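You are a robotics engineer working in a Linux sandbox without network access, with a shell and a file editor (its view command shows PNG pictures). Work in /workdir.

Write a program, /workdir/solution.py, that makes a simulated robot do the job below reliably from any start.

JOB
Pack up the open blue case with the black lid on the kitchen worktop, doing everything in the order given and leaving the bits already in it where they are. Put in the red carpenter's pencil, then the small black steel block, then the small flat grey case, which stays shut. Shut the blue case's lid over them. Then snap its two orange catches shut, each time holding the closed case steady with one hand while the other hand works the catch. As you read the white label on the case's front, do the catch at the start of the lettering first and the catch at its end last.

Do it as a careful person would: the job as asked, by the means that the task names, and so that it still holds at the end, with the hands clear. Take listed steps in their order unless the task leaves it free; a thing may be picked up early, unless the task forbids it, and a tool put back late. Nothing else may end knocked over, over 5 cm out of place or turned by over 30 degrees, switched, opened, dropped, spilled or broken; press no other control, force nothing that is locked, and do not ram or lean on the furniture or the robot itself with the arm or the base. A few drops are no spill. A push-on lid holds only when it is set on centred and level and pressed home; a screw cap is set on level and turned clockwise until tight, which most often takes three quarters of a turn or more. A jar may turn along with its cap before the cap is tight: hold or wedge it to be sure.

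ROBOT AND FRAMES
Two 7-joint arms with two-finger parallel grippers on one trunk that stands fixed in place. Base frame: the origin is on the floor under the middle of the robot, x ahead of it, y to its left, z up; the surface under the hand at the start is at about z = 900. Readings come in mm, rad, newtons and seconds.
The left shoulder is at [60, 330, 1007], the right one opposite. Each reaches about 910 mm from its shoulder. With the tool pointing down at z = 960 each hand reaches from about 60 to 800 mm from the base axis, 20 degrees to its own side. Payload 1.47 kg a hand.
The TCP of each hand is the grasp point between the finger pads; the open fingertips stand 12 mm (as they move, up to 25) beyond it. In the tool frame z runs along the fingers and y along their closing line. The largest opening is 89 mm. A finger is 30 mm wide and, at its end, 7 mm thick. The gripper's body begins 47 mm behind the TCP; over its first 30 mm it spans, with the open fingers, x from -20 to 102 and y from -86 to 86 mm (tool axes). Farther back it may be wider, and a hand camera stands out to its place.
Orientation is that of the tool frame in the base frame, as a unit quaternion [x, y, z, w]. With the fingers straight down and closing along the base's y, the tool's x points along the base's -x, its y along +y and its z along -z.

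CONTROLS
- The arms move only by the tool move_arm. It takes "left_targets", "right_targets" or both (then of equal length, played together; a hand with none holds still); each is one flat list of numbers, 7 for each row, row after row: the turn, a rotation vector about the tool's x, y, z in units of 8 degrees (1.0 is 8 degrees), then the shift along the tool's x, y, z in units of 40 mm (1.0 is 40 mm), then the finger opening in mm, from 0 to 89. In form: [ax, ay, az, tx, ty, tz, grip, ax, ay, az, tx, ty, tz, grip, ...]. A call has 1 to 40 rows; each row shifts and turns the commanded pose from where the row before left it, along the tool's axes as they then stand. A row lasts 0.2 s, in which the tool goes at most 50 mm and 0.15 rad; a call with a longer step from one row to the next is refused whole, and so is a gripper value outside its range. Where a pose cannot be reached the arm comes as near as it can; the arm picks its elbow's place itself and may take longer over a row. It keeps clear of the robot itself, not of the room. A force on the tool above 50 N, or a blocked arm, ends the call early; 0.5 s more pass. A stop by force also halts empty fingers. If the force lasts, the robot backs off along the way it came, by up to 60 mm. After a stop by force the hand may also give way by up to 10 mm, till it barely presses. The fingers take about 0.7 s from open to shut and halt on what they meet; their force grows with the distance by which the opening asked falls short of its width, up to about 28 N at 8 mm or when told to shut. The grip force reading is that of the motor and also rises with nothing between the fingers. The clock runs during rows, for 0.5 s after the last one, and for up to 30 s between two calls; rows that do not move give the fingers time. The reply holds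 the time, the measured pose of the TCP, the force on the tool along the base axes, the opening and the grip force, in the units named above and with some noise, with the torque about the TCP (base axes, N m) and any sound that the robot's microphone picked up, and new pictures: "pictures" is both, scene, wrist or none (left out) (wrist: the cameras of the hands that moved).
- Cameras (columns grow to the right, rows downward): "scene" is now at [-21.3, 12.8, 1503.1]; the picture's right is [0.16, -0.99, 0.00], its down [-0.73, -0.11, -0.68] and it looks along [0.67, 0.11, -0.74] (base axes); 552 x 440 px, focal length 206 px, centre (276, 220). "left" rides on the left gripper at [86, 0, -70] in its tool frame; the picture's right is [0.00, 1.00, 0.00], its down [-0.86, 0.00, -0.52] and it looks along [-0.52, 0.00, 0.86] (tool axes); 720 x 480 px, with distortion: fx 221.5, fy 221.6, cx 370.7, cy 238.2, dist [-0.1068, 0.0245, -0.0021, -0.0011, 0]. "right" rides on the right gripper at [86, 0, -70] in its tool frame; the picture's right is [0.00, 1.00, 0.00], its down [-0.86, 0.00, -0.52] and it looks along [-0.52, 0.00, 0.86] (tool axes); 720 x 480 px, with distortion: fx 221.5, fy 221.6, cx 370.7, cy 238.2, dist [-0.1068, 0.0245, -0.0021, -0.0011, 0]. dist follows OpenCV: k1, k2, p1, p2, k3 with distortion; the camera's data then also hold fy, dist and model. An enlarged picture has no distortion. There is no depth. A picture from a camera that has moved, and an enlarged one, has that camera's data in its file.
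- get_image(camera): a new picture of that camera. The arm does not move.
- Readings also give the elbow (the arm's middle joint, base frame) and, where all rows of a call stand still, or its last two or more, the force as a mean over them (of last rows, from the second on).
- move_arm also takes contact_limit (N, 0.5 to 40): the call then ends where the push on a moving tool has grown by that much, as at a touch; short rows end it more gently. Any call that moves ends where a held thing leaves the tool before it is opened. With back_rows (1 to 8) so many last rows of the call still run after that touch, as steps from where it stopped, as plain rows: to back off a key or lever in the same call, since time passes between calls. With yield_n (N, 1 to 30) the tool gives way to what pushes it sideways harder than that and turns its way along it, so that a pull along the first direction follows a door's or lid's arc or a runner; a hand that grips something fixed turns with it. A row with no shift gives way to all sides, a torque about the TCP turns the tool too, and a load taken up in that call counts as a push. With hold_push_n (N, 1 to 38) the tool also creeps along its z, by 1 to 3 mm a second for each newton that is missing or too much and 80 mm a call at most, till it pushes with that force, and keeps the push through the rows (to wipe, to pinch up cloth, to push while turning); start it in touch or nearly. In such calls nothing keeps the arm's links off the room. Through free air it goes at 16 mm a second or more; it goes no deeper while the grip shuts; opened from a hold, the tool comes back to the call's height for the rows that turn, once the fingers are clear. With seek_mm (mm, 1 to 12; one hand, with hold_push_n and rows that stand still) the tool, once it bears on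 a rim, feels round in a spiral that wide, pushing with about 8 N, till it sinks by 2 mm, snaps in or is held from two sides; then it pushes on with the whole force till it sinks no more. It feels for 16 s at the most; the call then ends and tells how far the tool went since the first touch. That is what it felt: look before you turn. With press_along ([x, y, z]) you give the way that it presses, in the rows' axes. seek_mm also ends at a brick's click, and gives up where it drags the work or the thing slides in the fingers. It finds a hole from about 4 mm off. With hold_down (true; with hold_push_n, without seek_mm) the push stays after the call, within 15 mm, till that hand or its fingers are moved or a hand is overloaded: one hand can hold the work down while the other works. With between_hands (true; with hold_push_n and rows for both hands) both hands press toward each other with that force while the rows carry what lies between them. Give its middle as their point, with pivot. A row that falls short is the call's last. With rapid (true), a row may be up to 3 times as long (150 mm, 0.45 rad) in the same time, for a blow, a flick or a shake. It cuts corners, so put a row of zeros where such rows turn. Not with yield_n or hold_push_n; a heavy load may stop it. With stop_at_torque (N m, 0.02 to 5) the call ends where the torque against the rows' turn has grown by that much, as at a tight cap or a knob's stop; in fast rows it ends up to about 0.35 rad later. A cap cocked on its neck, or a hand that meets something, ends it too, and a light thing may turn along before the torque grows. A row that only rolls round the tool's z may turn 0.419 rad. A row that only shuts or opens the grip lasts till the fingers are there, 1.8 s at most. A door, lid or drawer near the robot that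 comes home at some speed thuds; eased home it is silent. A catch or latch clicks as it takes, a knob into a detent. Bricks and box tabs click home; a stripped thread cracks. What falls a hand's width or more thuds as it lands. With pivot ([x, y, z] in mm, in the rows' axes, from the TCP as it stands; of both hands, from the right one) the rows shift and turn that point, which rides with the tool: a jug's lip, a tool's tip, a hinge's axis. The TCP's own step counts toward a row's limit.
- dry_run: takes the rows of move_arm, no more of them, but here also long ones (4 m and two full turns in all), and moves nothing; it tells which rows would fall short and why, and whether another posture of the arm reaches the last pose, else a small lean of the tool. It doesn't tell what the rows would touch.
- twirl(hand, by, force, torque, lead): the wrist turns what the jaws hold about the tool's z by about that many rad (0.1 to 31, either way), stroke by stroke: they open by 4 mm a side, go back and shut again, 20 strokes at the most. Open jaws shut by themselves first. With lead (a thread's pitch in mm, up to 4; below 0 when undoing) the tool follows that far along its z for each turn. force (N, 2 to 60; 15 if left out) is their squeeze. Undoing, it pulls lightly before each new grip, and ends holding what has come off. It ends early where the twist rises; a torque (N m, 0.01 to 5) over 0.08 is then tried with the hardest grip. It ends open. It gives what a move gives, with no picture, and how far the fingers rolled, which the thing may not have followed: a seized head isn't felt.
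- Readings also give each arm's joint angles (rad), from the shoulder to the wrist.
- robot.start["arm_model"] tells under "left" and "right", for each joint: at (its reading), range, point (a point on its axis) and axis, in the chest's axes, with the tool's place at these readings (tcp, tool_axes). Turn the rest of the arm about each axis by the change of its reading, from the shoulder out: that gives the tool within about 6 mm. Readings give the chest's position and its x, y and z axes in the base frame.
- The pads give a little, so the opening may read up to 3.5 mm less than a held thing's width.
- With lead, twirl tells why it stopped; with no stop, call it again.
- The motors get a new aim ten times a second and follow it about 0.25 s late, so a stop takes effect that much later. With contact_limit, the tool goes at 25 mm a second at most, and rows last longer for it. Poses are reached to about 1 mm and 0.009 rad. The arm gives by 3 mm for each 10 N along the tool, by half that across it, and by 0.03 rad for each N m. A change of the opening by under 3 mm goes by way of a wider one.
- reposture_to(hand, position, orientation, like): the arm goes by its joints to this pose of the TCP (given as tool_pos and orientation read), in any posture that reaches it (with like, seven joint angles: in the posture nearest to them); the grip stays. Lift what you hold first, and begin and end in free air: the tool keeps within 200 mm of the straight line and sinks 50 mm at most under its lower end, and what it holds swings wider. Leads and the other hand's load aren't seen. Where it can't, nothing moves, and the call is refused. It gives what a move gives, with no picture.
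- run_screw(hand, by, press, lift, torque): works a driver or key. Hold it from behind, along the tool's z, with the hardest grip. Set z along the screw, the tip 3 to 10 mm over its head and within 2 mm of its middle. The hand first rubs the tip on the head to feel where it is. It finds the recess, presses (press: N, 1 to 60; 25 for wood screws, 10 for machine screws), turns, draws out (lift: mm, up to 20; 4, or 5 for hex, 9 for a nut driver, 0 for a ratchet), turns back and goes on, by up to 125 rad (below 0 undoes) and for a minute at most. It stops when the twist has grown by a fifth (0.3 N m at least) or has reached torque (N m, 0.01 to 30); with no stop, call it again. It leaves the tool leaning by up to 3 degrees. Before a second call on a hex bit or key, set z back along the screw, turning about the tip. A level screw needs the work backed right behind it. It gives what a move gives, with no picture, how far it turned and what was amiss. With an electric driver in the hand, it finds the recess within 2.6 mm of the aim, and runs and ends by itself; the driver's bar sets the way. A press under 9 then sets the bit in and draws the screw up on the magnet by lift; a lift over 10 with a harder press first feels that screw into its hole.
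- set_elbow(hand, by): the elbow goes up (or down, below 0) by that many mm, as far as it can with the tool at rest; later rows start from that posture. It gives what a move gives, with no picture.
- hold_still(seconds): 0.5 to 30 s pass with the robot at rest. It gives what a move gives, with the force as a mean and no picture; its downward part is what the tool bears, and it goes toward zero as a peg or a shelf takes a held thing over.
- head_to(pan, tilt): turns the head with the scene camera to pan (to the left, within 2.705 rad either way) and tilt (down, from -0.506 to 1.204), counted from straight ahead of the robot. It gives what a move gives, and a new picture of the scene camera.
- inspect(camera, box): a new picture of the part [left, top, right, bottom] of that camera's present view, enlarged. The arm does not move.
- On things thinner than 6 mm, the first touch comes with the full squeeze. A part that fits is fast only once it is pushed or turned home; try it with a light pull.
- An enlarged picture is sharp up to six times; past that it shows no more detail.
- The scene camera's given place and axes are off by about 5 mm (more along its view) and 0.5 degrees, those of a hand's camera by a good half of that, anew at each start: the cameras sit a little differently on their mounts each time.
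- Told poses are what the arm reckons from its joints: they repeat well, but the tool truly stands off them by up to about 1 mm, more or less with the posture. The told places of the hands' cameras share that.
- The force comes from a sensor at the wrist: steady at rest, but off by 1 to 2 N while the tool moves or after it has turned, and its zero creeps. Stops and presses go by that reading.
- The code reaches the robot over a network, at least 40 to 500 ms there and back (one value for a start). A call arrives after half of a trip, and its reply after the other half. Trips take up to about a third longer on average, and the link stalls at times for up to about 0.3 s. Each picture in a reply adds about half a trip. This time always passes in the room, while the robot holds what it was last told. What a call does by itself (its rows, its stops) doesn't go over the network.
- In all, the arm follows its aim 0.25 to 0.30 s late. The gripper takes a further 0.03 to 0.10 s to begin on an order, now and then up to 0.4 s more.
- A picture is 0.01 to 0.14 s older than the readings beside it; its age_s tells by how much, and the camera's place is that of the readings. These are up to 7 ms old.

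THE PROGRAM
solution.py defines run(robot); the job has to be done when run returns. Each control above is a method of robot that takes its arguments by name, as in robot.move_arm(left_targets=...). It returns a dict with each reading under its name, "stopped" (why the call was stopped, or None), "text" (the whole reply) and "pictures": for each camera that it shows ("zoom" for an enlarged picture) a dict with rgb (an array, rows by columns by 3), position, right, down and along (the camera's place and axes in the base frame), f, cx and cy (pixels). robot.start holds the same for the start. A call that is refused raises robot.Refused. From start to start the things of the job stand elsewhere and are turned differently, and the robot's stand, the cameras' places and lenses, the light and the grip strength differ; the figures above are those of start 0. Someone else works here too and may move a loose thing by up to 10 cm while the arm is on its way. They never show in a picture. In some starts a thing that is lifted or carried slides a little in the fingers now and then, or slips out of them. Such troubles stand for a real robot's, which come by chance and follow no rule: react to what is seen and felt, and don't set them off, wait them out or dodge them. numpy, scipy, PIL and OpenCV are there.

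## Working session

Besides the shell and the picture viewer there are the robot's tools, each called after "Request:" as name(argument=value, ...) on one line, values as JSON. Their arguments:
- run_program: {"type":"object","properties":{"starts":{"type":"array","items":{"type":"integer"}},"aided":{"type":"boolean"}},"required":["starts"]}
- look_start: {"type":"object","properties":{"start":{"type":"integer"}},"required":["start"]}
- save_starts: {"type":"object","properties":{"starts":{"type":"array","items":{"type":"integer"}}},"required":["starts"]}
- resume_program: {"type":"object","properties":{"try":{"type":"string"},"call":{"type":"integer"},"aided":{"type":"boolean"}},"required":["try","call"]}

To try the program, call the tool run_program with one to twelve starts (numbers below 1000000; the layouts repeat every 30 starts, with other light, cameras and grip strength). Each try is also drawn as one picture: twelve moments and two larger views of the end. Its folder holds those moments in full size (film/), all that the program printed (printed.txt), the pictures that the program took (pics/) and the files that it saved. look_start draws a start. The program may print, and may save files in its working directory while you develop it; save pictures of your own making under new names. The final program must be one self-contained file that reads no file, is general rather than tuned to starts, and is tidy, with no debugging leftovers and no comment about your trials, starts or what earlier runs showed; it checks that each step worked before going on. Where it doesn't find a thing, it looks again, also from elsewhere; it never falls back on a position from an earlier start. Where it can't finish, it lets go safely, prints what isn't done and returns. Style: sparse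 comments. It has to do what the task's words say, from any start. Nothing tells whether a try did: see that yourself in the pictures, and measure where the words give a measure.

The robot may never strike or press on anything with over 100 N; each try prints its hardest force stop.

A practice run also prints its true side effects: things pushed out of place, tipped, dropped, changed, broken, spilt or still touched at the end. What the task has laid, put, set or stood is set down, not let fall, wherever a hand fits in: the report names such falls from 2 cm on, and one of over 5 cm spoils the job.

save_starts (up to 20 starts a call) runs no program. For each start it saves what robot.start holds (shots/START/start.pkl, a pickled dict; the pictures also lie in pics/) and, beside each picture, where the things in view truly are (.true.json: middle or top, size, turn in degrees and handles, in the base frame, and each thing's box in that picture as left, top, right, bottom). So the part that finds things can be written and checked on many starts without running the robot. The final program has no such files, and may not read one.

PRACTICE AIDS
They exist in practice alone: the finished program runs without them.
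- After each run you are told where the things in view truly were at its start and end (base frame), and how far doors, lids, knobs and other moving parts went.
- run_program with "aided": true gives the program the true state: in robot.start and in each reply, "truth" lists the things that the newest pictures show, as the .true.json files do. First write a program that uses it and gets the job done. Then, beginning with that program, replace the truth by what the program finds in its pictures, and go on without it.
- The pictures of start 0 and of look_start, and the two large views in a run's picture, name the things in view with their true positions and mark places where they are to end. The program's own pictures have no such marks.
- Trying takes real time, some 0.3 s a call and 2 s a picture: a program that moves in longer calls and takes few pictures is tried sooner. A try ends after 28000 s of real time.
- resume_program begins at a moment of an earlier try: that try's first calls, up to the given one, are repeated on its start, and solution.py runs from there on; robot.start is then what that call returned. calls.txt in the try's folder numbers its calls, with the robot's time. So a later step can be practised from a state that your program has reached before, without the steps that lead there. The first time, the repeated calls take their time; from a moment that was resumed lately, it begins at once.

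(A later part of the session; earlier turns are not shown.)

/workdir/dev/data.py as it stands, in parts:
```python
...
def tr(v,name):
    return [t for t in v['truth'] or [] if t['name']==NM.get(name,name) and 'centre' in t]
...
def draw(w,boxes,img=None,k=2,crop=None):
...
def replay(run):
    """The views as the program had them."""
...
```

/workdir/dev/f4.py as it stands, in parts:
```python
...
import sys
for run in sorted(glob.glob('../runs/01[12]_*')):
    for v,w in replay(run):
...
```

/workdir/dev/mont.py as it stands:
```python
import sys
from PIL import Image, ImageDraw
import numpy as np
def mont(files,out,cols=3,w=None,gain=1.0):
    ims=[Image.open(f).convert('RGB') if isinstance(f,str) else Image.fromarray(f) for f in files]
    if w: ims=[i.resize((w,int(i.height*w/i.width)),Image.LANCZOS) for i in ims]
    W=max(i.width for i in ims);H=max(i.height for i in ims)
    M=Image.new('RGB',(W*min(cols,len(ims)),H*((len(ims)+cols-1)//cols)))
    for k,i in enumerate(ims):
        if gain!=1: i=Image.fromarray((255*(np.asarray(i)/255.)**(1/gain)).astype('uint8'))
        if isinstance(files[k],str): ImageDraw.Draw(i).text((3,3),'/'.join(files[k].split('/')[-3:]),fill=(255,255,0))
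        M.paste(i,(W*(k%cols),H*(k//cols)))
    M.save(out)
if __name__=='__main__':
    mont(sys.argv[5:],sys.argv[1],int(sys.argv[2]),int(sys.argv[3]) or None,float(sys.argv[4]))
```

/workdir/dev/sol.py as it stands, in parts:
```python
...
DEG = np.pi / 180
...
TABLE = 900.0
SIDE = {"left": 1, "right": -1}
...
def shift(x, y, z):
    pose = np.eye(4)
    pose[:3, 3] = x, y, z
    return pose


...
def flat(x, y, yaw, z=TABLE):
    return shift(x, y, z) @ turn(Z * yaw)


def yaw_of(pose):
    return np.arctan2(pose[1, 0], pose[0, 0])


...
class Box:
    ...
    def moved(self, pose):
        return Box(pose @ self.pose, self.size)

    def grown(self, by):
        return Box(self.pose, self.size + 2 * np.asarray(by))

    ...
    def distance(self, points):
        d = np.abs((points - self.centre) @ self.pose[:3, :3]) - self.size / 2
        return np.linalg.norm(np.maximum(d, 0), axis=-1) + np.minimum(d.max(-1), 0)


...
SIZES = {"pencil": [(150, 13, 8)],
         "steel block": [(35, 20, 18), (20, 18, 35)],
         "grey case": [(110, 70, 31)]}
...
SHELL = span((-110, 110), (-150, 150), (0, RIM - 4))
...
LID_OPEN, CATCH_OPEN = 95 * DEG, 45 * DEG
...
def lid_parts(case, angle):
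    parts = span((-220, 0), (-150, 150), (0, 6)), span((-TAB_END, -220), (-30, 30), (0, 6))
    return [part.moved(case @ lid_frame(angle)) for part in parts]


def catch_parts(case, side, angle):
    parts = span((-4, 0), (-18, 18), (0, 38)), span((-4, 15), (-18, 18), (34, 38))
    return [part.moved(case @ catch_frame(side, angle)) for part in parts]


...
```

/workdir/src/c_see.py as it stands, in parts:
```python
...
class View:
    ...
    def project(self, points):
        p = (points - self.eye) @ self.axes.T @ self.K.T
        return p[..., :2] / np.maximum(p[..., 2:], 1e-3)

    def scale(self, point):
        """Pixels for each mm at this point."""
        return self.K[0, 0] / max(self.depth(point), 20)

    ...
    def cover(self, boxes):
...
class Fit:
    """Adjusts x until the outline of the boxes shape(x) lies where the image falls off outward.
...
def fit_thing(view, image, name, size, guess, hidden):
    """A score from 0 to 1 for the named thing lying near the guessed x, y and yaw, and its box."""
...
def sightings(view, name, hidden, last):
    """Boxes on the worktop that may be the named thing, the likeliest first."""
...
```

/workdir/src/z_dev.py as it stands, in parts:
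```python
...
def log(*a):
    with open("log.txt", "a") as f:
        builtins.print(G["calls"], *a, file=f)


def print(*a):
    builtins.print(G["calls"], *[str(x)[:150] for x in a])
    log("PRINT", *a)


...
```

Request:
run_program(starts=[33,34,35,36,37,40,41,42,44,52], aided=true)

```text
start 33: the program ran to its end; ended at 274 s after 130 calls; force stops 0; side effects: none; picture: runs/013_start33/film.png
truly, at the start (base frame, mm): carpenter pencil middle [458.0, 313.0, 904.0], turned -42.0 degrees; boring bit case top [658.0, 50.0, 905.0], turned -90.0 degrees; steel spacer middle [455.0, -405.0, 909.0], turned 46.0 degrees; driver bit case middle [623.0, -231.0, 911.0], turned 75.0 degrees; boring bit case lid middle [780.0, 50.0, 1085.0], turned to 95.0 degrees (shut 0.0, open 105.0); boring bit case middle [658.0, 50.0, 935.0], turned -90.0 degrees; left case catch middle [526.0, 146.0, 966.0], turned to 45.0 degrees (shut 0.0, open 80.0); right case catch middle [526.0, -46.0, 966.0], turned to 45.0 degrees (shut 0.0, open 80.0); work glove middle [693.0, -199.0, 1463.0]
truly, at the end (base frame, mm): boring bit case lid middle [658.0, 50.0, 977.0], turned to -0.0 degrees (shut 0.0, open 105.0); boring bit case middle [659.0, 50.0, 935.0], turned -90.0 degrees; left case catch middle [545.0, 146.0, 973.0], turned to -0.0 degrees (shut 0.0, open 80.0); right case catch middle [545.0, -46.0, 973.0], turned to 0.1 degrees (shut 0.0, open 80.0); screw clamp middle [649.0, 338.0, 1471.0], turned -90.0 degrees; clamp pad middle [679.0, 338.0, 1455.0], slid to 0.1 (shut -12.0, open 8.0); clamp arm middle [641.0, 338.0, 1499.0], slid to 0.0 (shut -31.0, open 55.0)
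truly, parts that move: boring bit case lid turns from 0 (shut) to 105 (open) degrees: 95 at the start, -0 to 95.1 on the way, -0 at the end; left case catch turns from 0 (shut) to 80 (open) degrees: 45 at the start, 0 to 45.1 on the way, -0 at the end; right case catch turns from 0 (shut) to 80 (open) degrees: 45 at the start, 0.1 to 45.2 on the way, 0.1 at the end; driver bit case lid turns from 0 (shut) to 105 (open) degrees: -0 at the start, -0 to -0 on the way, -0 at the end; driver bit case catch turns from 0 (shut) to 80 (open) degrees: -0 at the start, -0 to -0 on the way, -0 at the end; dishwasher start button slides from 0 (shut) to 4 (open) mm: -0 at the start, -0 to -0 on the way, -0 at the end; clamp pad slides from -12 (shut) to 8 (open) mm: 0.1 at the start, 0.1 to 0.1 on the way, 0.1 at the end; clamp arm slides from -31 (shut) to 55 (open) mm: 0 at the start, 0 to 0 on the way, 0 at the end
130 The case is packed and latched.

start 34: the program ran to its end; ended at 270 s after 120 calls; force stops 0; side effects: none; picture: runs/013_start34/film.png
truly, at the start (base frame, mm): carpenter pencil middle [684.0, 214.0, 904.0], turned -13.0 degrees; boring bit case top [540.0, -96.0, 905.0], turned -90.0 degrees; steel spacer middle [431.0, -479.0, 909.0], turned -162.0 degrees; driver bit case middle [503.0, -374.0, 911.0], turned 94.0 degrees; boring bit case lid middle [662.0, -96.0, 1085.0], turned to 95.0 degrees (shut 0.0, open 105.0); boring bit case middle [540.0, -96.0, 935.0], turned -90.0 degrees; left case catch middle [408.0, 0.0, 966.0], turned to 45.0 degrees (shut 0.0, open 80.0); right case catch middle [408.0, -192.0, 966.0], turned to 45.0 degrees (shut 0.0, open 80.0); screw clamp middle [599.0, 338.0, 1471.0], turned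 -90.0 degrees; work glove middle [643.0, -199.0, 1463.0]; boring bit middle [485.0, -37.0, 916.0], turned -86.0 degrees
truly, at the end (base frame, mm): boring bit case lid middle [540.0, -96.0, 977.0], turned to -0.0 degrees (shut 0.0, open 105.0); boring bit case middle [541.0, -96.0, 935.0], turned -90.0 degrees; left case catch middle [427.0, 0.0, 973.0], turned to -0.0 degrees (shut 0.0, open 80.0); right case catch middle [427.0, -192.0, 973.0], turned to 0.0 degrees (shut 0.0, open 80.0); screw clamp middle [599.0, 338.0, 1471.0], turned -90.0 degrees; clamp pad middle [629.0, 338.0, 1455.0], slid to 0.1 (shut -12.0, open 8.0); clamp arm middle [591.0, 338.0, 1499.0], slid to 0.0 (shut -31.0, open 55.0)
truly, parts that move: boring bit case lid turns from 0 (shut) to 105 (open) degrees: 95 at the start, -0 to 95.1 on the way, -0 at the end; left case catch turns from 0 (shut) to 80 (open) degrees: 45 at the start, 0 to 45.2 on the way, -0 at the end; right case catch turns from 0 (shut) to 80 (open) degrees: 45 at the start, 0 to 45.3 on the way, 0 at the end; driver bit case lid turns from 0 (shut) to 105 (open) degrees: -0 at the start, -0 to -0 on the way, -0 at the end; driver bit case catch turns from 0 (shut) to 80 (open) degrees: -0 at the start, -0 to -0 on the way, -0 at the end; clamp pad slides from -12 (shut) to 8 (open) mm: 0.1 at the start, 0.1 to 0.1 on the way, 0.1 at the end; clamp arm slides from -31 (shut) to 55 (open) mm: 0 at the start, 0 to 0 on the way, 0 at the end
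120 The case is packed and latched.

start 35: the program ran to its end; ended at 290 s after 130 calls; force stops 0; side effects: none; picture: runs/013_start35/film.png
truly, at the start (base frame, mm): carpenter pencil middle [403.0, 272.0, 904.0], turned 164.0 degrees; boring bit case top [472.0, 0.0, 905.0], turned -90.0 degrees; steel spacer middle [444.0, -371.0, 909.0], turned -19.0 degrees; driver bit case middle [482.0, -270.0, 911.0], turned -90.0 degrees; boring bit case lid middle [594.0, 0.0, 1085.0], turned to 95.0 degrees (shut 0.0, open 105.0); boring bit case middle [472.0, 0.0, 935.0], turned -90.0 degrees; left case catch middle [340.0, 96.0, 966.0], turned to 45.0 degrees (shut 0.0, open 80.0); right case catch middle [340.0, -96.0, 966.0], turned to 45.0 degrees (shut 0.0, open 80.0); boring bit middle [417.0, 59.0, 916.0], turned -86.0 degrees; boring bit middle [416.0, -61.0, 916.0], turned -92.0 degrees; driver bit case catch middle [445.0, -270.0, 928.0], turned to -0.0 degrees (shut 0.0, open 80.0); work glove middle [693.0, -249.0, 1463.0]
truly, at the end (base frame, mm): boring bit case lid middle [472.0, 0.0, 977.0], turned to -0.0 degrees (shut 0.0, open 105.0); boring bit case middle [473.0, 0.0, 935.0], turned -90.0 degrees; left case catch middle [359.0, 96.0, 973.0], turned to -0.0 degrees (shut 0.0, open 80.0); right case catch middle [359.0, -96.0, 973.0], turned to 0.0 degrees (shut 0.0, open 80.0); screw clamp middle [649.0, 288.0, 1471.0], turned -90.0 degrees; clamp pad middle [678.0, 288.0, 1455.0], slid to 0.1 (shut -12.0, open 8.0); clamp arm middle [641.0, 288.0, 1499.0], slid to 0.0 (shut -31.0, open 55.0)
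truly, parts that move: boring bit case lid turns from 0 (shut) to 105 (open) degrees: 95 at the start, -0 to 95.1 on the way, -0 at the end; left case catch turns from 0 (shut) to 80 (open) degrees: 45 at the start, 0 to 45.1 on the way, -0 at the end; right case catch turns from 0 (shut) to 80 (open) degrees: 45 at the start, 0 to 45.3 on the way, 0 at the end; driver bit case catch turns from 0 (shut) to 80 (open) degrees: -0 at the start, -0 to -0 on the way, -0 at the end; driver bit case lid turns from 0 (shut) to 105 (open) degrees: -0 at the start, -0 to -0 on the way, -0 at the end; clamp pad slides from -12 (shut) to 8 (open) mm: 0.1 at the start, 0.1 to 0.1 on the way, 0.1 at the end; clamp arm slides from -31 (shut) to 55 (open) mm: 0 at the start, 0 to 0 on the way, 0 at the end
130 The case is packed and latched.

start 36: the program ran to its end; ended at 251 s after 121 calls; force stops 0; side effects: none; picture: runs/013_start36/film.png
truly, at the start (base frame, mm): carpenter pencil middle [458.0, 292.0, 904.0], turned -115.0 degrees; boring bit case top [536.0, -91.0, 905.0], turned -90.0 degrees; steel spacer middle [319.0, -182.0, 909.0], turned -156.0 degrees; driver bit case middle [550.0, -374.0, 911.0], turned -90.0 degrees; boring bit case lid middle [658.0, -90.0, 1085.0], turned to 95.0 degrees (shut 0.0, open 105.0); boring bit case middle [536.0, -91.0, 935.0], turned -90.0 degrees; left case catch middle [403.0, 4.0, 966.0], turned to 45.0 degrees (shut 0.0, open 80.0); right case catch middle [405.0, -188.0, 966.0], turned to 45.0 degrees (shut 0.0, open 80.0); screw clamp middle [599.0, 338.0, 1471.0], turned -90.0 degrees; work glove middle [643.0, -199.0, 1463.0]; clamp arm middle [591.0, 338.0, 1499.0], slid to 0.0 (shut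 -31.0, open 55.0); clamp pad middle [629.0, 338.0, 1455.0], slid to 0.1 (shut -12.0, open 8.0)
truly, at the end (base frame, mm): boring bit case lid middle [536.0, -91.0, 977.0], turned to -0.0 degrees (shut 0.0, open 105.0); boring bit case middle [537.0, -91.0, 935.0], turned -89.0 degrees; left case catch middle [422.0, 4.0, 973.0], turned to 0.0 degrees (shut 0.0, open 80.0); right case catch middle [424.0, -188.0, 973.0], turned to 0.1 degrees (shut 0.0, open 80.0); screw clamp middle [599.0, 338.0, 1471.0], turned -90.0 degrees; clamp pad middle [629.0, 338.0, 1455.0], slid to 0.1 (shut -12.0, open 8.0); clamp arm middle [591.0, 338.0, 1499.0], slid to 0.0 (shut -31.0, open 55.0); screw clamp middle [599.0, 692.0, 1476.0], turned -90.0 degrees
truly, parts that move: boring bit case lid turns from 0 (shut) to 105 (open) degrees: 95 at the start, -0 to 95.1 on the way, -0 at the end; left case catch turns from 0 (shut) to 80 (open) degrees: 45 at the start, 0 to 45.1 on the way, 0 at the end; right case catch turns from 0 (shut) to 80 (open) degrees: 45 at the start, 0.1 to 45.2 on the way, 0.1 at the end; clamp arm slides from -31 (shut) to 55 (open) mm: 0 at the start, 0 to 0 on the way, 0 at the end; clamp pad slides from -12 (shut) to 8 (open) mm: 0.1 at the start, 0.1 to 0.1 on the way, 0.1 at the end; driver bit case catch turns from 0 (shut) to 80 (open) degrees: -0 at the start, -0 to -0 on the way, -0 at the end; driver bit case lid turns from 0 (shut) to 105 (open) degrees: -0 at the start, -0 to -0 on the way, -0 at the end
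121 The case is packed and latched.

start 37: the program ran to its end; ended at 292 s after 135 calls; force stops 0; side effects: none; picture: runs/013_start37/film.png
truly, at the start (base frame, mm): carpenter pencil middle [570.0, 364.0, 904.0], turned -28.0 degrees; boring bit case top [491.0, 50.0, 905.0], turned -90.0 degrees; steel spacer middle [435.0, -152.0, 909.0], turned -1.0 degrees; driver bit case middle [499.0, -328.0, 911.0], turned -77.0 degrees; boring bit case lid middle [613.0, 50.0, 1085.0], turned to 95.0 degrees (shut 0.0, open 105.0); boring bit case middle [491.0, 50.0, 935.0], turned -90.0 degrees; left case catch middle [359.0, 146.0, 966.0], turned to 45.0 degrees (shut 0.0, open 80.0); right case catch middle [359.0, -46.0, 966.0], turned to 45.0 degrees (shut 0.0, open 80.0); boring bit middle [435.0, -11.0, 916.0], turned -92.0 degrees; boring bit middle [436.0, 109.0, 916.0], turned -86.0 degrees; boring bit middle [491.0, -10.0, 916.0], turned -92.0 degrees
truly, at the end (base frame, mm): boring bit case lid middle [491.0, 50.0, 977.0], turned to -0.0 degrees (shut 0.0, open 105.0); boring bit case middle [492.0, 50.0, 935.0], turned -90.0 degrees; left case catch middle [378.0, 146.0, 973.0], turned to -0.0 degrees (shut 0.0, open 80.0); right case catch middle [378.0, -46.0, 973.0], turned to 0.1 degrees (shut 0.0, open 80.0); screw clamp middle [699.0, 338.0, 1471.0], turned -90.0 degrees
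truly, parts that move: boring bit case lid turns from 0 (shut) to 105 (open) degrees: 95 at the start, -0 to 95.1 on the way, -0 at the end; left case catch turns from 0 (shut) to 80 (open) degrees: 45 at the start, 0 to 45.1 on the way, -0 at the end; right case catch turns from 0 (shut) to 80 (open) degrees: 45 at the start, 0.1 to 45.2 on the way, 0.1 at the end; driver bit case catch turns from 0 (shut) to 80 (open) degrees: -0 at the start, -0 to -0 on the way, -0 at the end; driver bit case lid turns from 0 (shut) to 105 (open) degrees: -0 at the start, -0 to -0 on the way, -0 at the end
135 The case is packed and latched.

start 40: the program ran to its end; ended at 313 s after 147 calls; force stops 0; side effects: none; picture: runs/013_start40/film.png
truly, at the start (base frame, mm): carpenter pencil middle [707.0, 164.0, 904.0], turned 152.0 degrees; boring bit case top [640.0, -135.0, 905.0], turned -90.0 degrees; steel spacer middle [450.0, -485.0, 909.0], turned 105.0 degrees; driver bit case middle [629.0, -416.0, 911.0], turned -106.0 degrees; boring bit case lid middle [762.0, -135.0, 1085.0], turned to 95.0 degrees (shut 0.0, open 105.0); boring bit case middle [640.0, -135.0, 935.0], turned -90.0 degrees; left case catch middle [508.0, -39.0, 966.0], turned to 45.0 degrees (shut 0.0, open 80.0); right case catch middle [508.0, -231.0, 966.0], turned to 45.0 degrees (shut 0.0, open 80.0)
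truly, at the end (base frame, mm): boring bit case lid middle [640.0, -135.0, 977.0], turned to -0.0 degrees (shut 0.0, open 105.0); boring bit case middle [641.0, -135.0, 935.0], turned -90.0 degrees; left case catch middle [527.0, -39.0, 973.0], turned to -0.0 degrees (shut 0.0, open 80.0); right case catch middle [527.0, -231.0, 973.0], turned to 0.0 degrees (shut 0.0, open 80.0); screw clamp middle [699.0, 288.0, 1471.0], turned -90.0 degrees
truly, parts that move: boring bit case lid turns from 0 (shut) to 105 (open) degrees: 95 at the start, -0 to 95.1 on the way, -0 at the end; left case catch turns from 0 (shut) to 80 (open) degrees: 45 at the start, 0 to 45.2 on the way, -0 at the end; right case catch turns from 0 (shut) to 80 (open) degrees: 45 at the start, 0 to 45.2 on the way, 0 at the end; driver bit case catch turns from 0 (shut) to 80 (open) degrees: -0 at the start, -0 to -0 on the way, -0 at the end; driver bit case lid turns from 0 (shut) to 105 (open) degrees: -0 at the start, -0 to -0 on the way, -0 at the end
36 the fingers missed the steel block
49 the right hand was stopped: stopped in row 8 (right hand): the held thing left the tool; the commanded pose is now the measured one
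147 The case is packed and latched.

start 41: the program ran to its end; ended at 358 s after 142 calls; force stops 0; side effects: none; picture: runs/013_start41/film.png
truly, at the start (base frame, mm): carpenter pencil middle [481.0, 286.0, 904.0], turned -41.0 degrees; boring bit case top [590.0, -57.0, 905.0], turned -90.0 degrees; steel spacer middle [692.0, -296.0, 909.0], turned 122.0 degrees; driver bit case middle [619.0, -279.0, 911.0], turned -86.0 degrees; boring bit case lid middle [712.0, -57.0, 1085.0], turned to 95.0 degrees (shut 0.0, open 105.0); boring bit case middle [590.0, -57.0, 935.0], turned -90.0 degrees; left case catch middle [458.0, 39.0, 966.0], turned to 45.0 degrees (shut 0.0, open 80.0); right case catch middle [458.0, -153.0, 966.0], turned to 45.0 degrees (shut 0.0, open 80.0); screw clamp middle [649.0, 288.0, 1471.0], turned -90.0 degrees; work glove middle [693.0, -249.0, 1463.0]
truly, at the end (base frame, mm): boring bit case lid middle [590.0, -57.0, 977.0], turned to -0.0 degrees (shut 0.0, open 105.0); boring bit case middle [591.0, -57.0, 935.0], turned -90.0 degrees; left case catch middle [477.0, 39.0, 973.0], turned to -0.0 degrees (shut 0.0, open 80.0); right case catch middle [477.0, -153.0, 973.0], turned to 0.0 degrees (shut 0.0, open 80.0); screw clamp middle [649.0, 288.0, 1471.0], turned -90.0 degrees; screw clamp middle [649.0, 642.0, 1476.0], turned -90.0 degrees; dishwasher start button middle [343.0, -208.0, 780.0], slid to -0.0 (shut 0.0, open 4.0)
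truly, parts that move: boring bit case lid turns from 0 (shut) to 105 (open) degrees: 95 at the start, -0 to 95.1 on the way, -0 at the end; left case catch turns from 0 (shut) to 80 (open) degrees: 45 at the start, 0 to 45.2 on the way, -0 at the end; right case catch turns from 0 (shut) to 80 (open) degrees: 45 at the start, 0 to 45.3 on the way, 0 at the end; driver bit case catch turns from 0 (shut) to 80 (open) degrees: -0 at the start, -0 to -0 on the way, -0 at the end; driver bit case lid turns from 0 (shut) to 105 (open) degrees: -0 at the start, -0 to -0 on the way, -0 at the end; dishwasher start button slides from 0 (shut) to 4 (open) mm: -0 at the start, -0 to -0 on the way, -0 at the end
142 The case is packed and latched.

start 42: the program ran to its end; ended at 198 s after 82 calls; force stops 0; side effects: none; picture: runs/013_start42/film.png
truly, at the start (base frame, mm): carpenter pencil middle [536.0, 337.0, 904.0], turned 148.0 degrees; boring bit case top [498.0, 50.0, 905.0], turned -90.0 degrees; steel spacer middle [472.0, -287.0, 909.0], turned -121.0 degrees; driver bit case middle [481.0, -179.0, 911.0], turned 61.0 degrees; boring bit case lid middle [620.0, 50.0, 1085.0], turned to 95.0 degrees (shut 0.0, open 105.0); boring bit case middle [498.0, 50.0, 935.0], turned -90.0 degrees; left case catch middle [366.0, 146.0, 966.0], turned to 45.0 degrees (shut 0.0, open 80.0); right case catch middle [366.0, -46.0, 966.0], turned to 45.0 degrees (shut 0.0, open 80.0); driver bit case lid middle [481.0, -179.0, 929.0], turned to -0.0 degrees (shut 0.0, open 105.0); boring bit middle [442.0, -11.0, 916.0], turned -92.0 degrees; boring bit middle [443.0, 109.0, 916.0], turned -86.0 degrees
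truly, at the end (base frame, mm): carpenter pencil middle [470.0, 51.0, 909.0], turned 90.0 degrees; boring bit case top [498.0, 50.0, 905.0], turned -90.0 degrees; steel spacer middle [526.0, 45.0, 914.0], turned -90.0 degrees; driver bit case middle [481.0, -179.0, 911.0], turned 61.0 degrees; boring bit case lid middle [621.0, 50.0, 1085.0], turned to 95.1 degrees (shut 0.0, open 105.0); boring bit case middle [498.0, 50.0, 935.0], turned -90.0 degrees; left case catch middle [366.0, 146.0, 966.0], turned to 45.0 degrees (shut 0.0, open 80.0); right case catch middle [366.0, -46.0, 966.0], turned to 45.0 degrees (shut 0.0, open 80.0); driver bit case catch middle [514.0, -197.0, 928.0], turned to -0.0 degrees (shut 0.0, open 80.0); driver bit case lid middle [481.0, -179.0, 929.0], turned to -0.0 degrees (shut 0.0, open 105.0); boring bit middle [443.0, 109.0, 916.0], turned -86.0 degrees; screw clamp middle [699.0, 338.0, 1471.0], turned -90.0 degrees; boring bit middle [498.0, 109.0, 916.0], turned -88.0 degrees; boring bit middle [553.0, 109.0, 916.0], turned -91.0 degrees
truly, parts that move: boring bit case lid turns from 0 (shut) to 105 (open) degrees: 95 at the start, 95 to 95.1 on the way, 95.1 at the end; left case catch turns from 0 (shut) to 80 (open) degrees: 45 at the start, 45 to 45 on the way, 45 at the end; right case catch turns from 0 (shut) to 80 (open) degrees: 45 at the start, 45 to 45 on the way, 45 at the end; driver bit case lid turns from 0 (shut) to 105 (open) degrees: -0 at the start, -0 to -0 on the way, -0 at the end; driver bit case catch turns from 0 (shut) to 80 (open) degrees: -0 at the start, -0 to -0 on the way, -0 at the end
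49 the grey case was not where it had been seen
55 the grey case was not where it had been seen
61 the grey case was not where it had been seen
65 the grey case was not where it had been seen
69 the grey case was not where it had been seen
75 the grey case was not where it had been seen
81 the grey case was not where it had been seen
82 Not done: put in the grey case, shut the lid, snap the left catch, snap the right catch

start 44: the program ran to its end; ended at 305 s after 126 calls; force stops 0; side effects: none; picture: runs/013_start44/film.png
truly, at the start (base frame, mm): carpenter pencil middle [662.0, 259.0, 904.0], turned -176.0 degrees; boring bit case top [540.0, 12.0, 905.0], turned -90.0 degrees; steel spacer middle [470.0, -204.0, 909.0], turned -32.0 degrees; driver bit case middle [563.0, -325.0, 911.0], turned -80.0 degrees; boring bit case lid middle [662.0, 12.0, 1085.0], turned to 95.0 degrees (shut 0.0, open 105.0); boring bit case middle [540.0, 12.0, 935.0], turned -90.0 degrees; left case catch middle [408.0, 108.0, 966.0], turned to 45.0 degrees (shut 0.0, open 80.0); right case catch middle [408.0, -84.0, 966.0], turned to 45.0 degrees (shut 0.0, open 80.0); work glove middle [643.0, -199.0, 1463.0]; screw clamp middle [599.0, 338.0, 1471.0], turned -90.0 degrees; clamp arm middle [591.0, 338.0, 1499.0], slid to 0.0 (shut -31.0, open 55.0); boring bit middle [485.0, 71.0, 916.0], turned -86.0 degrees; boring bit middle [484.0, -49.0, 916.0], turned -92.0 degrees
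truly, at the end (base frame, mm): boring bit case lid middle [540.0, 12.0, 977.0], turned to -0.0 degrees (shut 0.0, open 105.0); boring bit case middle [541.0, 12.0, 935.0], turned -90.0 degrees; left case catch middle [427.0, 108.0, 973.0], turned to -0.0 degrees (shut 0.0, open 80.0); right case catch middle [427.0, -84.0, 973.0], turned to 0.0 degrees (shut 0.0, open 80.0); screw clamp middle [599.0, 338.0, 1471.0], turned -90.0 degrees; clamp arm middle [591.0, 338.0, 1499.0], slid to 0.0 (shut -31.0, open 55.0); screw clamp middle [599.0, 692.0, 1476.0], turned -90.0 degrees
truly, parts that move: boring bit case lid turns from 0 (shut) to 105 (open) degrees: 95 at the start, -0 to 95.1 on the way, -0 at the end; left case catch turns from 0 (shut) to 80 (open) degrees: 45 at the start, -0 to 45.2 on the way, -0 at the end; right case catch turns from 0 (shut) to 80 (open) degrees: 45 at the start, 0 to 45.3 on the way, 0 at the end; clamp arm slides from -31 (shut) to 55 (open) mm: 0 at the start, 0 to 0 on the way, 0 at the end; driver bit case catch turns from 0 (shut) to 80 (open) degrees: -0 at the start, -0 to -0 on the way, -0 at the end; driver bit case lid turns from 0 (shut) to 105 (open) degrees: -0 at the start, -0 to -0 on the way, -0 at the end; dishwasher start button slides from 0 (shut) to 4 (open) mm: -0 at the start, -0 to -0 on the way, -0 at the end
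126 The case is packed and latched.

start 52: the program ran to its end; ended at 302 s after 132 calls; force stops 0; side effects: none; picture: runs/013_start52/film.png
truly, at the start (base frame, mm): carpenter pencil middle [411.0, 339.0, 904.0], turned 52.0 degrees; boring bit case top [640.0, 158.0, 905.0], turned -90.0 degrees; steel spacer middle [405.0, -48.0, 909.0], turned -35.0 degrees; driver bit case middle [636.0, -204.0, 911.0], turned -59.0 degrees; boring bit case lid middle [762.0, 158.0, 1085.0], turned to 95.0 degrees (shut 0.0, open 105.0); boring bit case middle [640.0, 158.0, 935.0], turned -90.0 degrees; left case catch middle [508.0, 254.0, 966.0], turned to 45.0 degrees (shut 0.0, open 80.0); right case catch middle [508.0, 62.0, 966.0], turned to 45.0 degrees (shut 0.0, open 80.0)
truly, at the end (base frame, mm): boring bit case lid middle [640.0, 158.0, 977.0], turned to -0.0 degrees (shut 0.0, open 105.0); boring bit case middle [641.0, 158.0, 935.0], turned -90.0 degrees; left case catch middle [527.0, 254.0, 973.0], turned to -0.0 degrees (shut 0.0, open 80.0); right case catch middle [527.0, 62.0, 973.0], turned to 0.0 degrees (shut 0.0, open 80.0); screw clamp middle [699.0, 338.0, 1471.0], turned -90.0 degrees
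truly, parts that move: boring bit case lid turns from 0 (shut) to 105 (open) degrees: 95 at the start, -0 to 95.1 on the way, -0 at the end; left case catch turns from 0 (shut) to 80 (open) degrees: 45 at the start, 0 to 45.1 on the way, -0 at the end; right case catch turns from 0 (shut) to 80 (open) degrees: 45 at the start, 0 to 45.2 on the way, 0 at the end; driver bit case catch turns from 0 (shut) to 80 (open) degrees: -0 at the start, -0 to -0 on the way, -0 at the end; driver bit case lid turns from 0 (shut) to 105 (open) degrees: -0 at the start, -0 to -0 on the way, -0 at the end; dishwasher start button slides from 0 (shut) to 4 (open) mm: -0 at the start, -0 to -0 on the way, -0 at the end
132 The case is packed and latched.
```

```bash
cd /workdir; grep -E 'look |plan|PRINT' runs/013_start42/log.txt | grep -v ' move ' | cut -c1-170 | head -30; cd dev; cat > f5.py <<'E'
from data import *
import sys,sol
run,name=sys.argv[1:3]; calls=list(map(int,sys.argv[3:])); ims=[]
for v,w in replay('../runs/'+run):
    if v['call'] not in calls: continue
    t=tr(v,name); c=np.array(t[0]['centre']); size=SIZES[name][0]
    hidden=w.hidden|w.cover([b.grown(3) for b in [SHELL.moved(v['case'])]+lid_parts(v['case'],v['lid'])])
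    g=[*c[:2],t[0]['yaw']*DEG]; im=w.red if name=='pencil' else w.inky
    f=Fit(w,im,lambda x:[Box(flat(*x,TABLE+size[2]/2),size)],g,4+size[1]/6,hidden)
    sc,b=fit_thing(w,im,name,size,g,hidden)
    around=w.cover([b.grown([22,22,0])])&~w.cover([b.grown([8,8,0])])&~hidden
    np.set_printoptions(precision=2)
    print(v['call'],round(sc,2),np.round([f.match,f.seen,f.contrast],2),f.x-g,getattr(b,'info',None),np.median(w.log[around],0))
    p=w.project(c).astype(int); Image.fromarray(draw(w,[b],k=2,crop=(max(p[0]-130,0),max(p[1]-130,0),p[0]+130,p[1]+130))).save(f'/tmp/c{v["call"]}.png'); ims.append(f'/tmp/c{v["call"]}.png')
os.system('python3 mont.py m.png 3 450 1 '+' '.join(ims))
E
python3 f5.py 013_start42 'grey case' 49 55 61
```

```text
4 look survey left case True m1.00 s0.71 lid 95 [-5.   1.3  0.1] 5.0s
6 look survey right case True m0.95 s0.60 lid 95 [-5.   1.3  0.1] 4.3s
9 look survey.look_down.arrive left case True m1.00 s0.92 lid 95 [ 1.9 -0.7  0.2] | pen [ 0.5  2.1 -0.5] | ste [-1.5  1.7  3.2] | gre [-1.5 -3.4 -0. ] 4.3s
9 plan pencil [543.  330.2 904. ] 147 left (2, 0, 0, 20, 1) 37.1 4.9 0.0
12 look approach left case True m1.00 s0.32 lid 95 [ 1.9 -0.7  0.2] | pen [1.9 0.1 0.3] 0.1s
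12 plan pencil [542.8 332.6 904. ] 148 left (2, 0, 0, 20, 1) 37.1 4.9 0.0
20 look put.arrive left case True m0.97 s0.41 lid 95 [ 1.9 -0.7  0.2] 0.1s
28 look seen_inside.look_down.arrive left case True m1.00 s0.91 lid 95 [ 1.9 -0.8  0.3] | gre [-1.6 -3.9  0.2] 1.3s
28 plan steel block [ 474.3 -286.6  909. ] -118 right (0, 0, 0, 22, 2) 25.3 1.7 4.5
32 look approach right case False m0.00 s0.19 lid 95 [ 1.9 -0.8  0.3] | ste [ 0.7  0.9 -0.6] | gre [ 0.4 -3.  -2.3] 2.4s
32 plan steel block [ 472.4 -288.   909. ] 58 right (0, 0, 0, 22, 2) 27.1 1.7 4.5
39 look put.arrive right case True m1.00 s0.44 lid 95 [ 1.9 -0.8  0.3] 0.1s
47 look seen_inside.look_down.arrive right case True m1.00 s0.91 lid 95 [-0.4  0.3  0.2] | gre [ 1.  -0.2  1. ] 3.1s
47 plan grey case [ 484.3 -179.7  915.5] 62 right (0, 0, 0, 19, 12) 21.2 0.7 0.0
49 look approach right case False m0.79 s0.48 lid 95 [-0.4  0.3  0.2] | gre lost 0.8s
49 PRINT the grey case was not where it had been seen
51 look search.look_at right case True m1.00 s0.90 lid 95 [-0.4  0.3  0.2] 0.6s
53 look search.seen_inside.look_down.arrive right case True m1.00 s0.91 lid 95 [-0.2  0.2  0.2] | gre [0.7 0.1 0.8] 1.0s
53 plan grey case [ 483.9 -179.8  915.5] 62 right (0, 0, 0, 19, 12) 21.2 0.7 0.0
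55 look approach right case False m0.76 s0.48 lid 95 [-0.2  0.2  0.2] | gre lost 0.8s
55 PRINT the grey case was not where it had been seen
57 look search.look_at right case True m1.00 s0.90 lid 95 [-0.2  0.2  0.2] 0.6s
59 look search.seen_inside.look_down.arrive right case True m1.00 s0.91 lid 95 [0.  0.3 0.3] | gre [1.1 0.1 1.1] 1.1s
59 plan grey case [ 484.1 -179.4  915.5] 62 right (0, 0, 0, 19, 12) 21.2 0.7 0.0
61 look approach right case False m0.83 s0.49 lid 95 [0.  0.3 0.3] | gre lost 0.9s
61 PRINT the grey case was not where it had been seen
63 look search.look_at right case True m1.00 s0.90 lid 95 [0.  0.3 0.3] | gre [ 0.3 -1.9  3.1] 0.6s
63 plan grey case [ 485.4 -181.1  915.5] 64 right (0, 0, 0, 19, 12) 21.2 0.7 0.0
65 look approach right case False m0.81 s0.49 lid 95 [0.  0.3 0.3] | gre lost 0.9s
65 PRINT the grey case was not where it had been seen
49 0.0 [0.83 1.   0.77] [-0.67 -3.62  0.  ] [ 0.83  1.    0.77 -0.08 -0.32  0.14  0.48 31.    1.25] [4.48 4.47 4.39]
55 0.0 [0.81 1.   0.77] [-0.65 -3.5   0.  ] [ 0.81  1.    0.77 -0.08 -0.32  0.14  0.48 31.    1.26] [4.49 4.47 4.39]
61 0.0 [0.75 1.   0.76] [-0.71 -3.25  0.  ] [ 0.75  1.    0.76 -0.08 -0.32  0.14  0.47 31.    1.24] [4.62 4.61 4.52]
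```

View /workdir/dev/m.png

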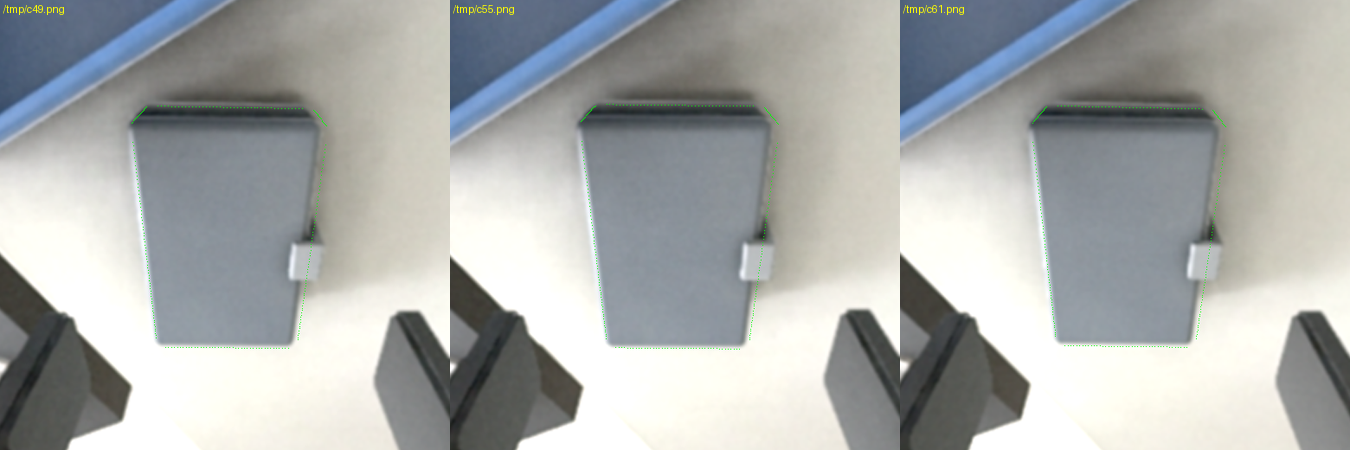

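```bash
cd /workdir/dev; cat > f6.py <<'E'
"""Features of fits started at the true place."""
from data import *
import sys,sol
from multiprocessing import Pool
def one(run):
    R=[]
    for v,w in replay(run):
        if v['held'] or v['case'] is None or 'snap' in v['w']: continue
        hidden=w.hidden|w.cover([b.grown(3) for b in [SHELL.moved(v['C'])]+lid_parts(v['C'],v['lid'])])
        for name in reversed(SIZES):
            t=tr(v,name)
            if not t or name in v['packed']: continue
            T=flat(*t[0]['centre'][:2],t[0]['yaw']*DEG)@shift(-10*(name=='pencil'),0,0); c=T[:3,3]; size=SIZES[name][0]
            d=np.linalg.norm(c-w.eye)
            if d>420 or SHELL.moved(v['C']).distance(c+10*Z)<0: continue
            g=[*c[:2],yaw_of(T)]; im=w.red if name=='pencil' else w.inky
            f=Fit(w,im,lambda x:[Box(flat(*x,TABLE+size[2]/2),size)],g,4+size[1]/6,hidden)
            b=f.boxes[0]
            inside=w.cover([b.grown(-2)])&~hidden
            around=w.cover([b.grown([22,22,0])])&~w.cover([b.grown([8,8,0])])&~hidden
            if f.seen<0.55 or not inside.any() or not around.any(): continue
            gr=np.median(w.log[around],0); r,g_,b_=np.median(w.log[inside],0)-gr
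            cl=np.percentile(np.abs(w.log[around]-gr).max(1),75)
            sc=fit_thing(w,im,name,size,g,hidden)[0]
            R.append((name,v['id'][:-5].split('/')[0]+':'+str(v['call']),v['w'],d,sc,f.match,f.seen,f.contrast,r-g_,g_,b_-r,cl,np.ptp(gr),np.linalg.norm(f.x[:2]-c[:2])))
            hidden=hidden|w.cover([b.grown(3)])
    return R
R=sum(Pool(2).map(one,sorted(sum((glob.glob('../runs/'+a) for a in sys.argv[1:]),[]))),[])
np.set_printoptions(precision=2)
print('d sc match seen contrast r-g g b-r clutter ptp err')
for n in SIZES:
    A=np.array([r[3:] for r in R if r[0]==n]); print(n,len(A),'found',(A[:,1]>.35).mean().round(2))
    for p in(0,2,50,98,100): print(p,np.percentile(A,p,0))
    for r in R:
        if r[0]==n and r[4]<=.35 and r[3]<300: print('   ',r[1],r[2][:16],np.array(r[3:]))
E
export OMP_NUM_THREADS=1; time python3 f6.py '01[123]_*'
```

```text
d sc match seen contrast r-g g b-r clutter ptp err
pencil 55 found 0.96
0 [179.41   0.     0.53   0.72   0.36   0.34  -1.    -1.07   0.07   0.01   0.28]
2 [180.7    0.05   0.58   0.77   0.38   0.42  -0.98  -1.06   0.07   0.02   0.31]
50 [304.3    0.77   1.     1.     0.63   0.84  -0.81  -0.92   0.12   0.05   2.09]
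98 [410.39   0.86   1.     1.     0.74   0.94  -0.34  -0.33   0.3    0.17   5.02]
100 [415.17   0.86   1.     1.     0.77   0.94  -0.16  -0.25   0.35   0.18   5.63]
steel block 90 found 0.93
0 [181.09   0.     0.74   0.55   0.4   -0.16  -1.24  -0.04   0.05   0.     0.07]
2 [183.88   0.     0.82   0.57   0.46  -0.12  -1.22  -0.03   0.05   0.     0.35]
50 [294.11   0.78   1.     1.     0.68  -0.03  -0.96   0.07   0.11   0.04   1.59]
98 [414.64   0.86   1.     1.     0.94   0.02  -0.65   0.24   0.24   0.15   4.73]
100 [419.25   0.87   1.     1.     1.     0.02  -0.52   0.3    0.38   0.16   5.05]
grey case 155 found 0.94
0 [170.42   0.     0.63   0.56   0.3   -0.09  -0.71   0.1    0.07   0.     0.51]
2 [185.8    0.     0.71   0.58   0.32  -0.09  -0.71   0.13   0.08   0.     0.62]
50 [353.37   0.65   0.91   1.     0.58  -0.07  -0.61   0.17   0.16   0.04   2.42]
98 [417.25   0.77   0.96   1.     0.76  -0.05  -0.32   0.22   0.48   0.13   4.93]
100 [419.23   0.78   0.97   1.     0.77  -0.03  -0.32   0.22   0.65   0.15   6.63]
    013_start41:39 approach [173.17   0.     0.88   1.     0.41  -0.06  -0.64   0.15   0.65   0.09   0.62]
    013_start42:49 approach [189.53   0.     0.83   1.     0.77  -0.08  -0.32   0.22   0.48   0.1    3.68]
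    013_start42:55 approach [187.58   0.     0.81   1.     0.77  -0.08  -0.32   0.22   0.48   0.1    3.57]
    013_start42:61 approach [190.55   0.     0.75   1.     0.76  -0.08  -0.33   0.21   0.47   0.1    3.33]
    013_start42:63 search.look_at [282.9    0.     0.63   1.     0.41  -0.07  -0.49   0.17   0.3    0.07   1.5 ]
    013_start42:65 approach [189.36   0.     0.82   1.     0.75  -0.08  -0.33   0.22   0.47   0.08   3.87]
    013_start42:69 approach [189.57   0.     0.81   1.     0.76  -0.08  -0.32   0.22   0.48   0.1    3.72]
    013_start42:75 approach [189.79   0.     0.75   1.     0.77  -0.08  -0.32   0.22   0.48   0.11   3.55]
    013_start42:81 approach [188.01   0.     0.82   1.     0.77  -0.08  -0.32   0.22   0.47   0.1    3.69]
real	0m21.202s
user	0m35.913s
sys	0m2.071s
```

```bash
cd /workdir/dev; cat > f7.py <<'E'
"""Features of all candidate fits, true and false."""
from data import *
import sys,sol
from multiprocessing import Pool
def one(run):
    R=[]; seen=[]; known={}
    L=list(replay(run))
    for v,w in L[::-1]:
        for n in SIZES:
            if tr(v,n): known[n]=tr(v,n)[0]
    for v,w in L:
        for n in SIZES:
            if tr(v,n): known[n]=tr(v,n)[0]
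        if v['held'] or v['case'] is None or len(v['packed'])==3 or w.eye[2]>1300: continue
        if any(np.linalg.norm(e-w.eye)<10 for e in seen): continue
        seen.append(w.eye)
        hidden=w.hidden|w.cover([b.grown(3) for b in [SHELL.moved(v['C'])]+lid_parts(v['C'],v['lid'])+[p for s in SIDE for p in catch_parts(v['C'],s,CATCH_OPEN)]])
        gm=np.hypot(*np.gradient(cv2.GaussianBlur(w.dark,(0,0),1)))
        for name in reversed(SIZES):
            if name in v['packed'] or name not in known: continue
            t=known[name]
            T=flat(*t['centre'][:2],t['yaw']*DEG)@shift(-10*(name=='pencil'),0,SIZES[name][0][2]/2); c=T[:3,3]; C=[]
            def ft(view,image,name,size,guess,hidden):
                f=Fit(w,image,lambda x:[Box(flat(*x,TABLE+size[2]/2),size)],guess,4+size[1]/6,hidden); b=f.boxes[0]
                if f.match<.55 or f.seen<.55: return 0,b
                inside=w.cover([b.grown(-2)])&~hidden
                around=w.cover([b.grown([22,22,0])])&~w.cover([b.grown([8,8,0])])&~hidden
                if not inside.any() or not around.any(): return 0,b
                gr=np.median(w.log[around],0); r,g_,b_=np.median(w.log[inside],0)-gr
                cl=np.percentile(np.abs(w.log[around]-gr).max(1),75)
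                cc=np.percentile(np.abs(w.blue[around]-np.median(w.blue[around])),75)
                C.append(dict(name=name,run=os.path.basename(run),call=v['call'],w=v['w'],eye=w.eye,c=b.centre,h=size[2],match=f.match,seen=f.seen,contrast=f.contrast,rg=r-g_,g=g_,br=b_-r,cl=cl,cc=cc,rough=np.percentile(gm[around],75),irough=np.percentile(gm[inside],50),ptp=np.ptp(gr),err=np.linalg.norm(f.x[:2]-c[:2]),d=np.linalg.norm(b.centre-w.eye),scale=w.scale(b.centre),lvl=gr.mean()+np.median(w.dark[~hidden])))
                return 0,b
            sol.fit_thing=ft; sol.sightings(w,name,hidden,None)
            K=[]
            for k in sorted(C,key=lambda k:-k['match']*(1 if k['h']!=35 else .85)):
                if all(np.linalg.norm(k['c'][:2]-j['c'][:2])>(25 if name!='pencil' else 60) for j in K): K.append(k)
            R+=K
            hidden=hidden|w.cover([Box(T,SIZES[name][0]).grown(6)])
    return R
runs=sorted(sum((glob.glob('../runs/'+a) for a in sys.argv[1:]),[]))
D=pickle.load(open('cands.pkl','rb')) if os.path.exists('cands.pkl') else {}
D.update(zip(runs,Pool(2).map(one,runs,1)))
pickle.dump(D,open('cands.pkl','wb'))
E
cat > f8.py <<'E'
import pickle,numpy as np
np.set_printoptions(precision=2,suppress=True,linewidth=200)
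R=sum(pickle.load(open('cands.pkl','rb')).values(),[])
ks='match seen contrast rg g br cl cc rough irough ptp lvl d'.split()
print(ks)
for n in ('pencil','steel block','grey case'):
    for lab,f in(('true',lambda r:r['err']<12),('false',lambda r:r['err']>40)):
        A=np.array([[r[k]*(10 if 'rough' in k else 1) for k in ks] for r in R if r['name']==n and f(r) and r['match']>.65]); print(n,lab,len(A))
        if len(A):
            for p in (0,5,50,95,100) if lab=='true' else (5,25,50,75,95): print('  ',p,np.percentile(A,p,0))
E
export OMP_NUM_THREADS=1; time python3 f7.py '01[123]_*'; python3 f8.py
```

```text
['match', 'seen', 'contrast', 'rg', 'g', 'br', 'cl', 'cc', 'rough', 'irough', 'ptp', 'lvl', 'd']
pencil true 66
   0 [  0.68   0.64   0.37   0.41  -1.05  -1.15   0.06   0.01   0.06   0.06   0.01  -0.28 176.72]
   5 [  0.77   0.81   0.48   0.54  -0.97  -1.04   0.07   0.01   0.08   0.08   0.02  -0.17 179.07]
   50 [  1.     1.     0.63   0.84  -0.84  -0.93   0.12   0.02   0.15   0.22   0.05   0.01 355.62]
   95 [  1.     1.     0.74   0.94  -0.5   -0.52   0.22   0.04   0.26   0.59   0.12   0.23 465.79]
   100 [  1.     1.     0.77   0.97  -0.34  -0.32   0.35   0.07   0.28   0.7    0.18   0.44 740.42]
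pencil false 0
steel block true 101
   0 [  0.69   0.56   0.38  -0.13  -1.45  -0.05   0.04   0.01   0.06   0.09   0.    -0.36 171.96]
   5 [  0.89   0.62   0.53  -0.08  -1.25  -0.03   0.05   0.01   0.07   0.11   0.01  -0.21 178.62]
   50 [  1.     1.     0.7   -0.03  -1.     0.07   0.11   0.02   0.13   0.25   0.03  -0.05 332.19]
   95 [  1.     1.     0.98   0.01  -0.75   0.2    0.2    0.03   0.23   0.77   0.1    0.14 519.32]
   100 [  1.     1.     1.07   0.04  -0.52   0.26   0.23   0.09   0.35   0.85   0.16   0.24 611.71]
steel block false 269
   5 [  0.66   0.57   0.2   -0.38  -1.48  -0.2    0.09   0.02   0.07   0.09   0.03  -0.9  181.94]
   25 [  0.7    0.68   0.29  -0.05  -0.94  -0.06   0.25   0.05   0.17   0.25   0.07  -0.54 313.11]
   50 [  0.76   1.     0.43   0.01  -0.57  -0.     0.53   0.1    0.37   0.42   0.1   -0.1  376.39]
   75 [  0.84   1.     0.61   0.03  -0.33   0.07   0.86   0.17   0.73   0.59   0.16   0.15 437.54]
   95 [  0.96   1.     1.09   0.08  -0.11   0.43   1.21   0.35   1.29   1.31   0.26   0.7  587.9 ]
grey case true 116
   0 [  0.7    0.56   0.32  -0.09  -0.71   0.1    0.08   0.01   0.06   0.04   0.    -0.35 155.17]
   5 [  0.82   0.6    0.39  -0.08  -0.68   0.13   0.09   0.01   0.08   0.05   0.02  -0.25 174.88]
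   50 [  0.93   1.     0.56  -0.07  -0.61   0.17   0.17   0.02   0.14   0.09   0.04  -0.1  343.54]
   95 [  0.96   1.     0.69  -0.05  -0.44   0.2    0.3    0.04   0.3    0.18   0.11   0.09 448.62]
   100 [  1.     1.     0.77  -0.03  -0.32   0.22   0.65   0.05   0.36   0.27   0.15   0.19 542.14]
grey case false 78
   5 [  0.66   0.57   0.31  -0.25  -1.43  -0.02   0.24   0.04   0.08   0.08   0.01  -0.62 234.89]
   25 [  0.68   0.6    0.5   -0.17  -1.1    0.06   0.42   0.08   0.12   0.14   0.05  -0.2  365.92]
   50 [  0.75   0.65   0.71  -0.1   -0.77   0.15   0.6    0.16   0.19   0.19   0.1    0.17 393.78]
   75 [  0.78   0.73   0.97  -0.02  -0.46   0.25   0.78   0.25   0.32   0.32   0.16   0.28 401.42]
   95 [  0.82   1.     1.49   0.02  -0.19   0.48   1.06   0.48   0.59   0.65   0.36   0.86 530.92]
real	5m46.254s
user	11m11.649s
sys	0m1.996s
```

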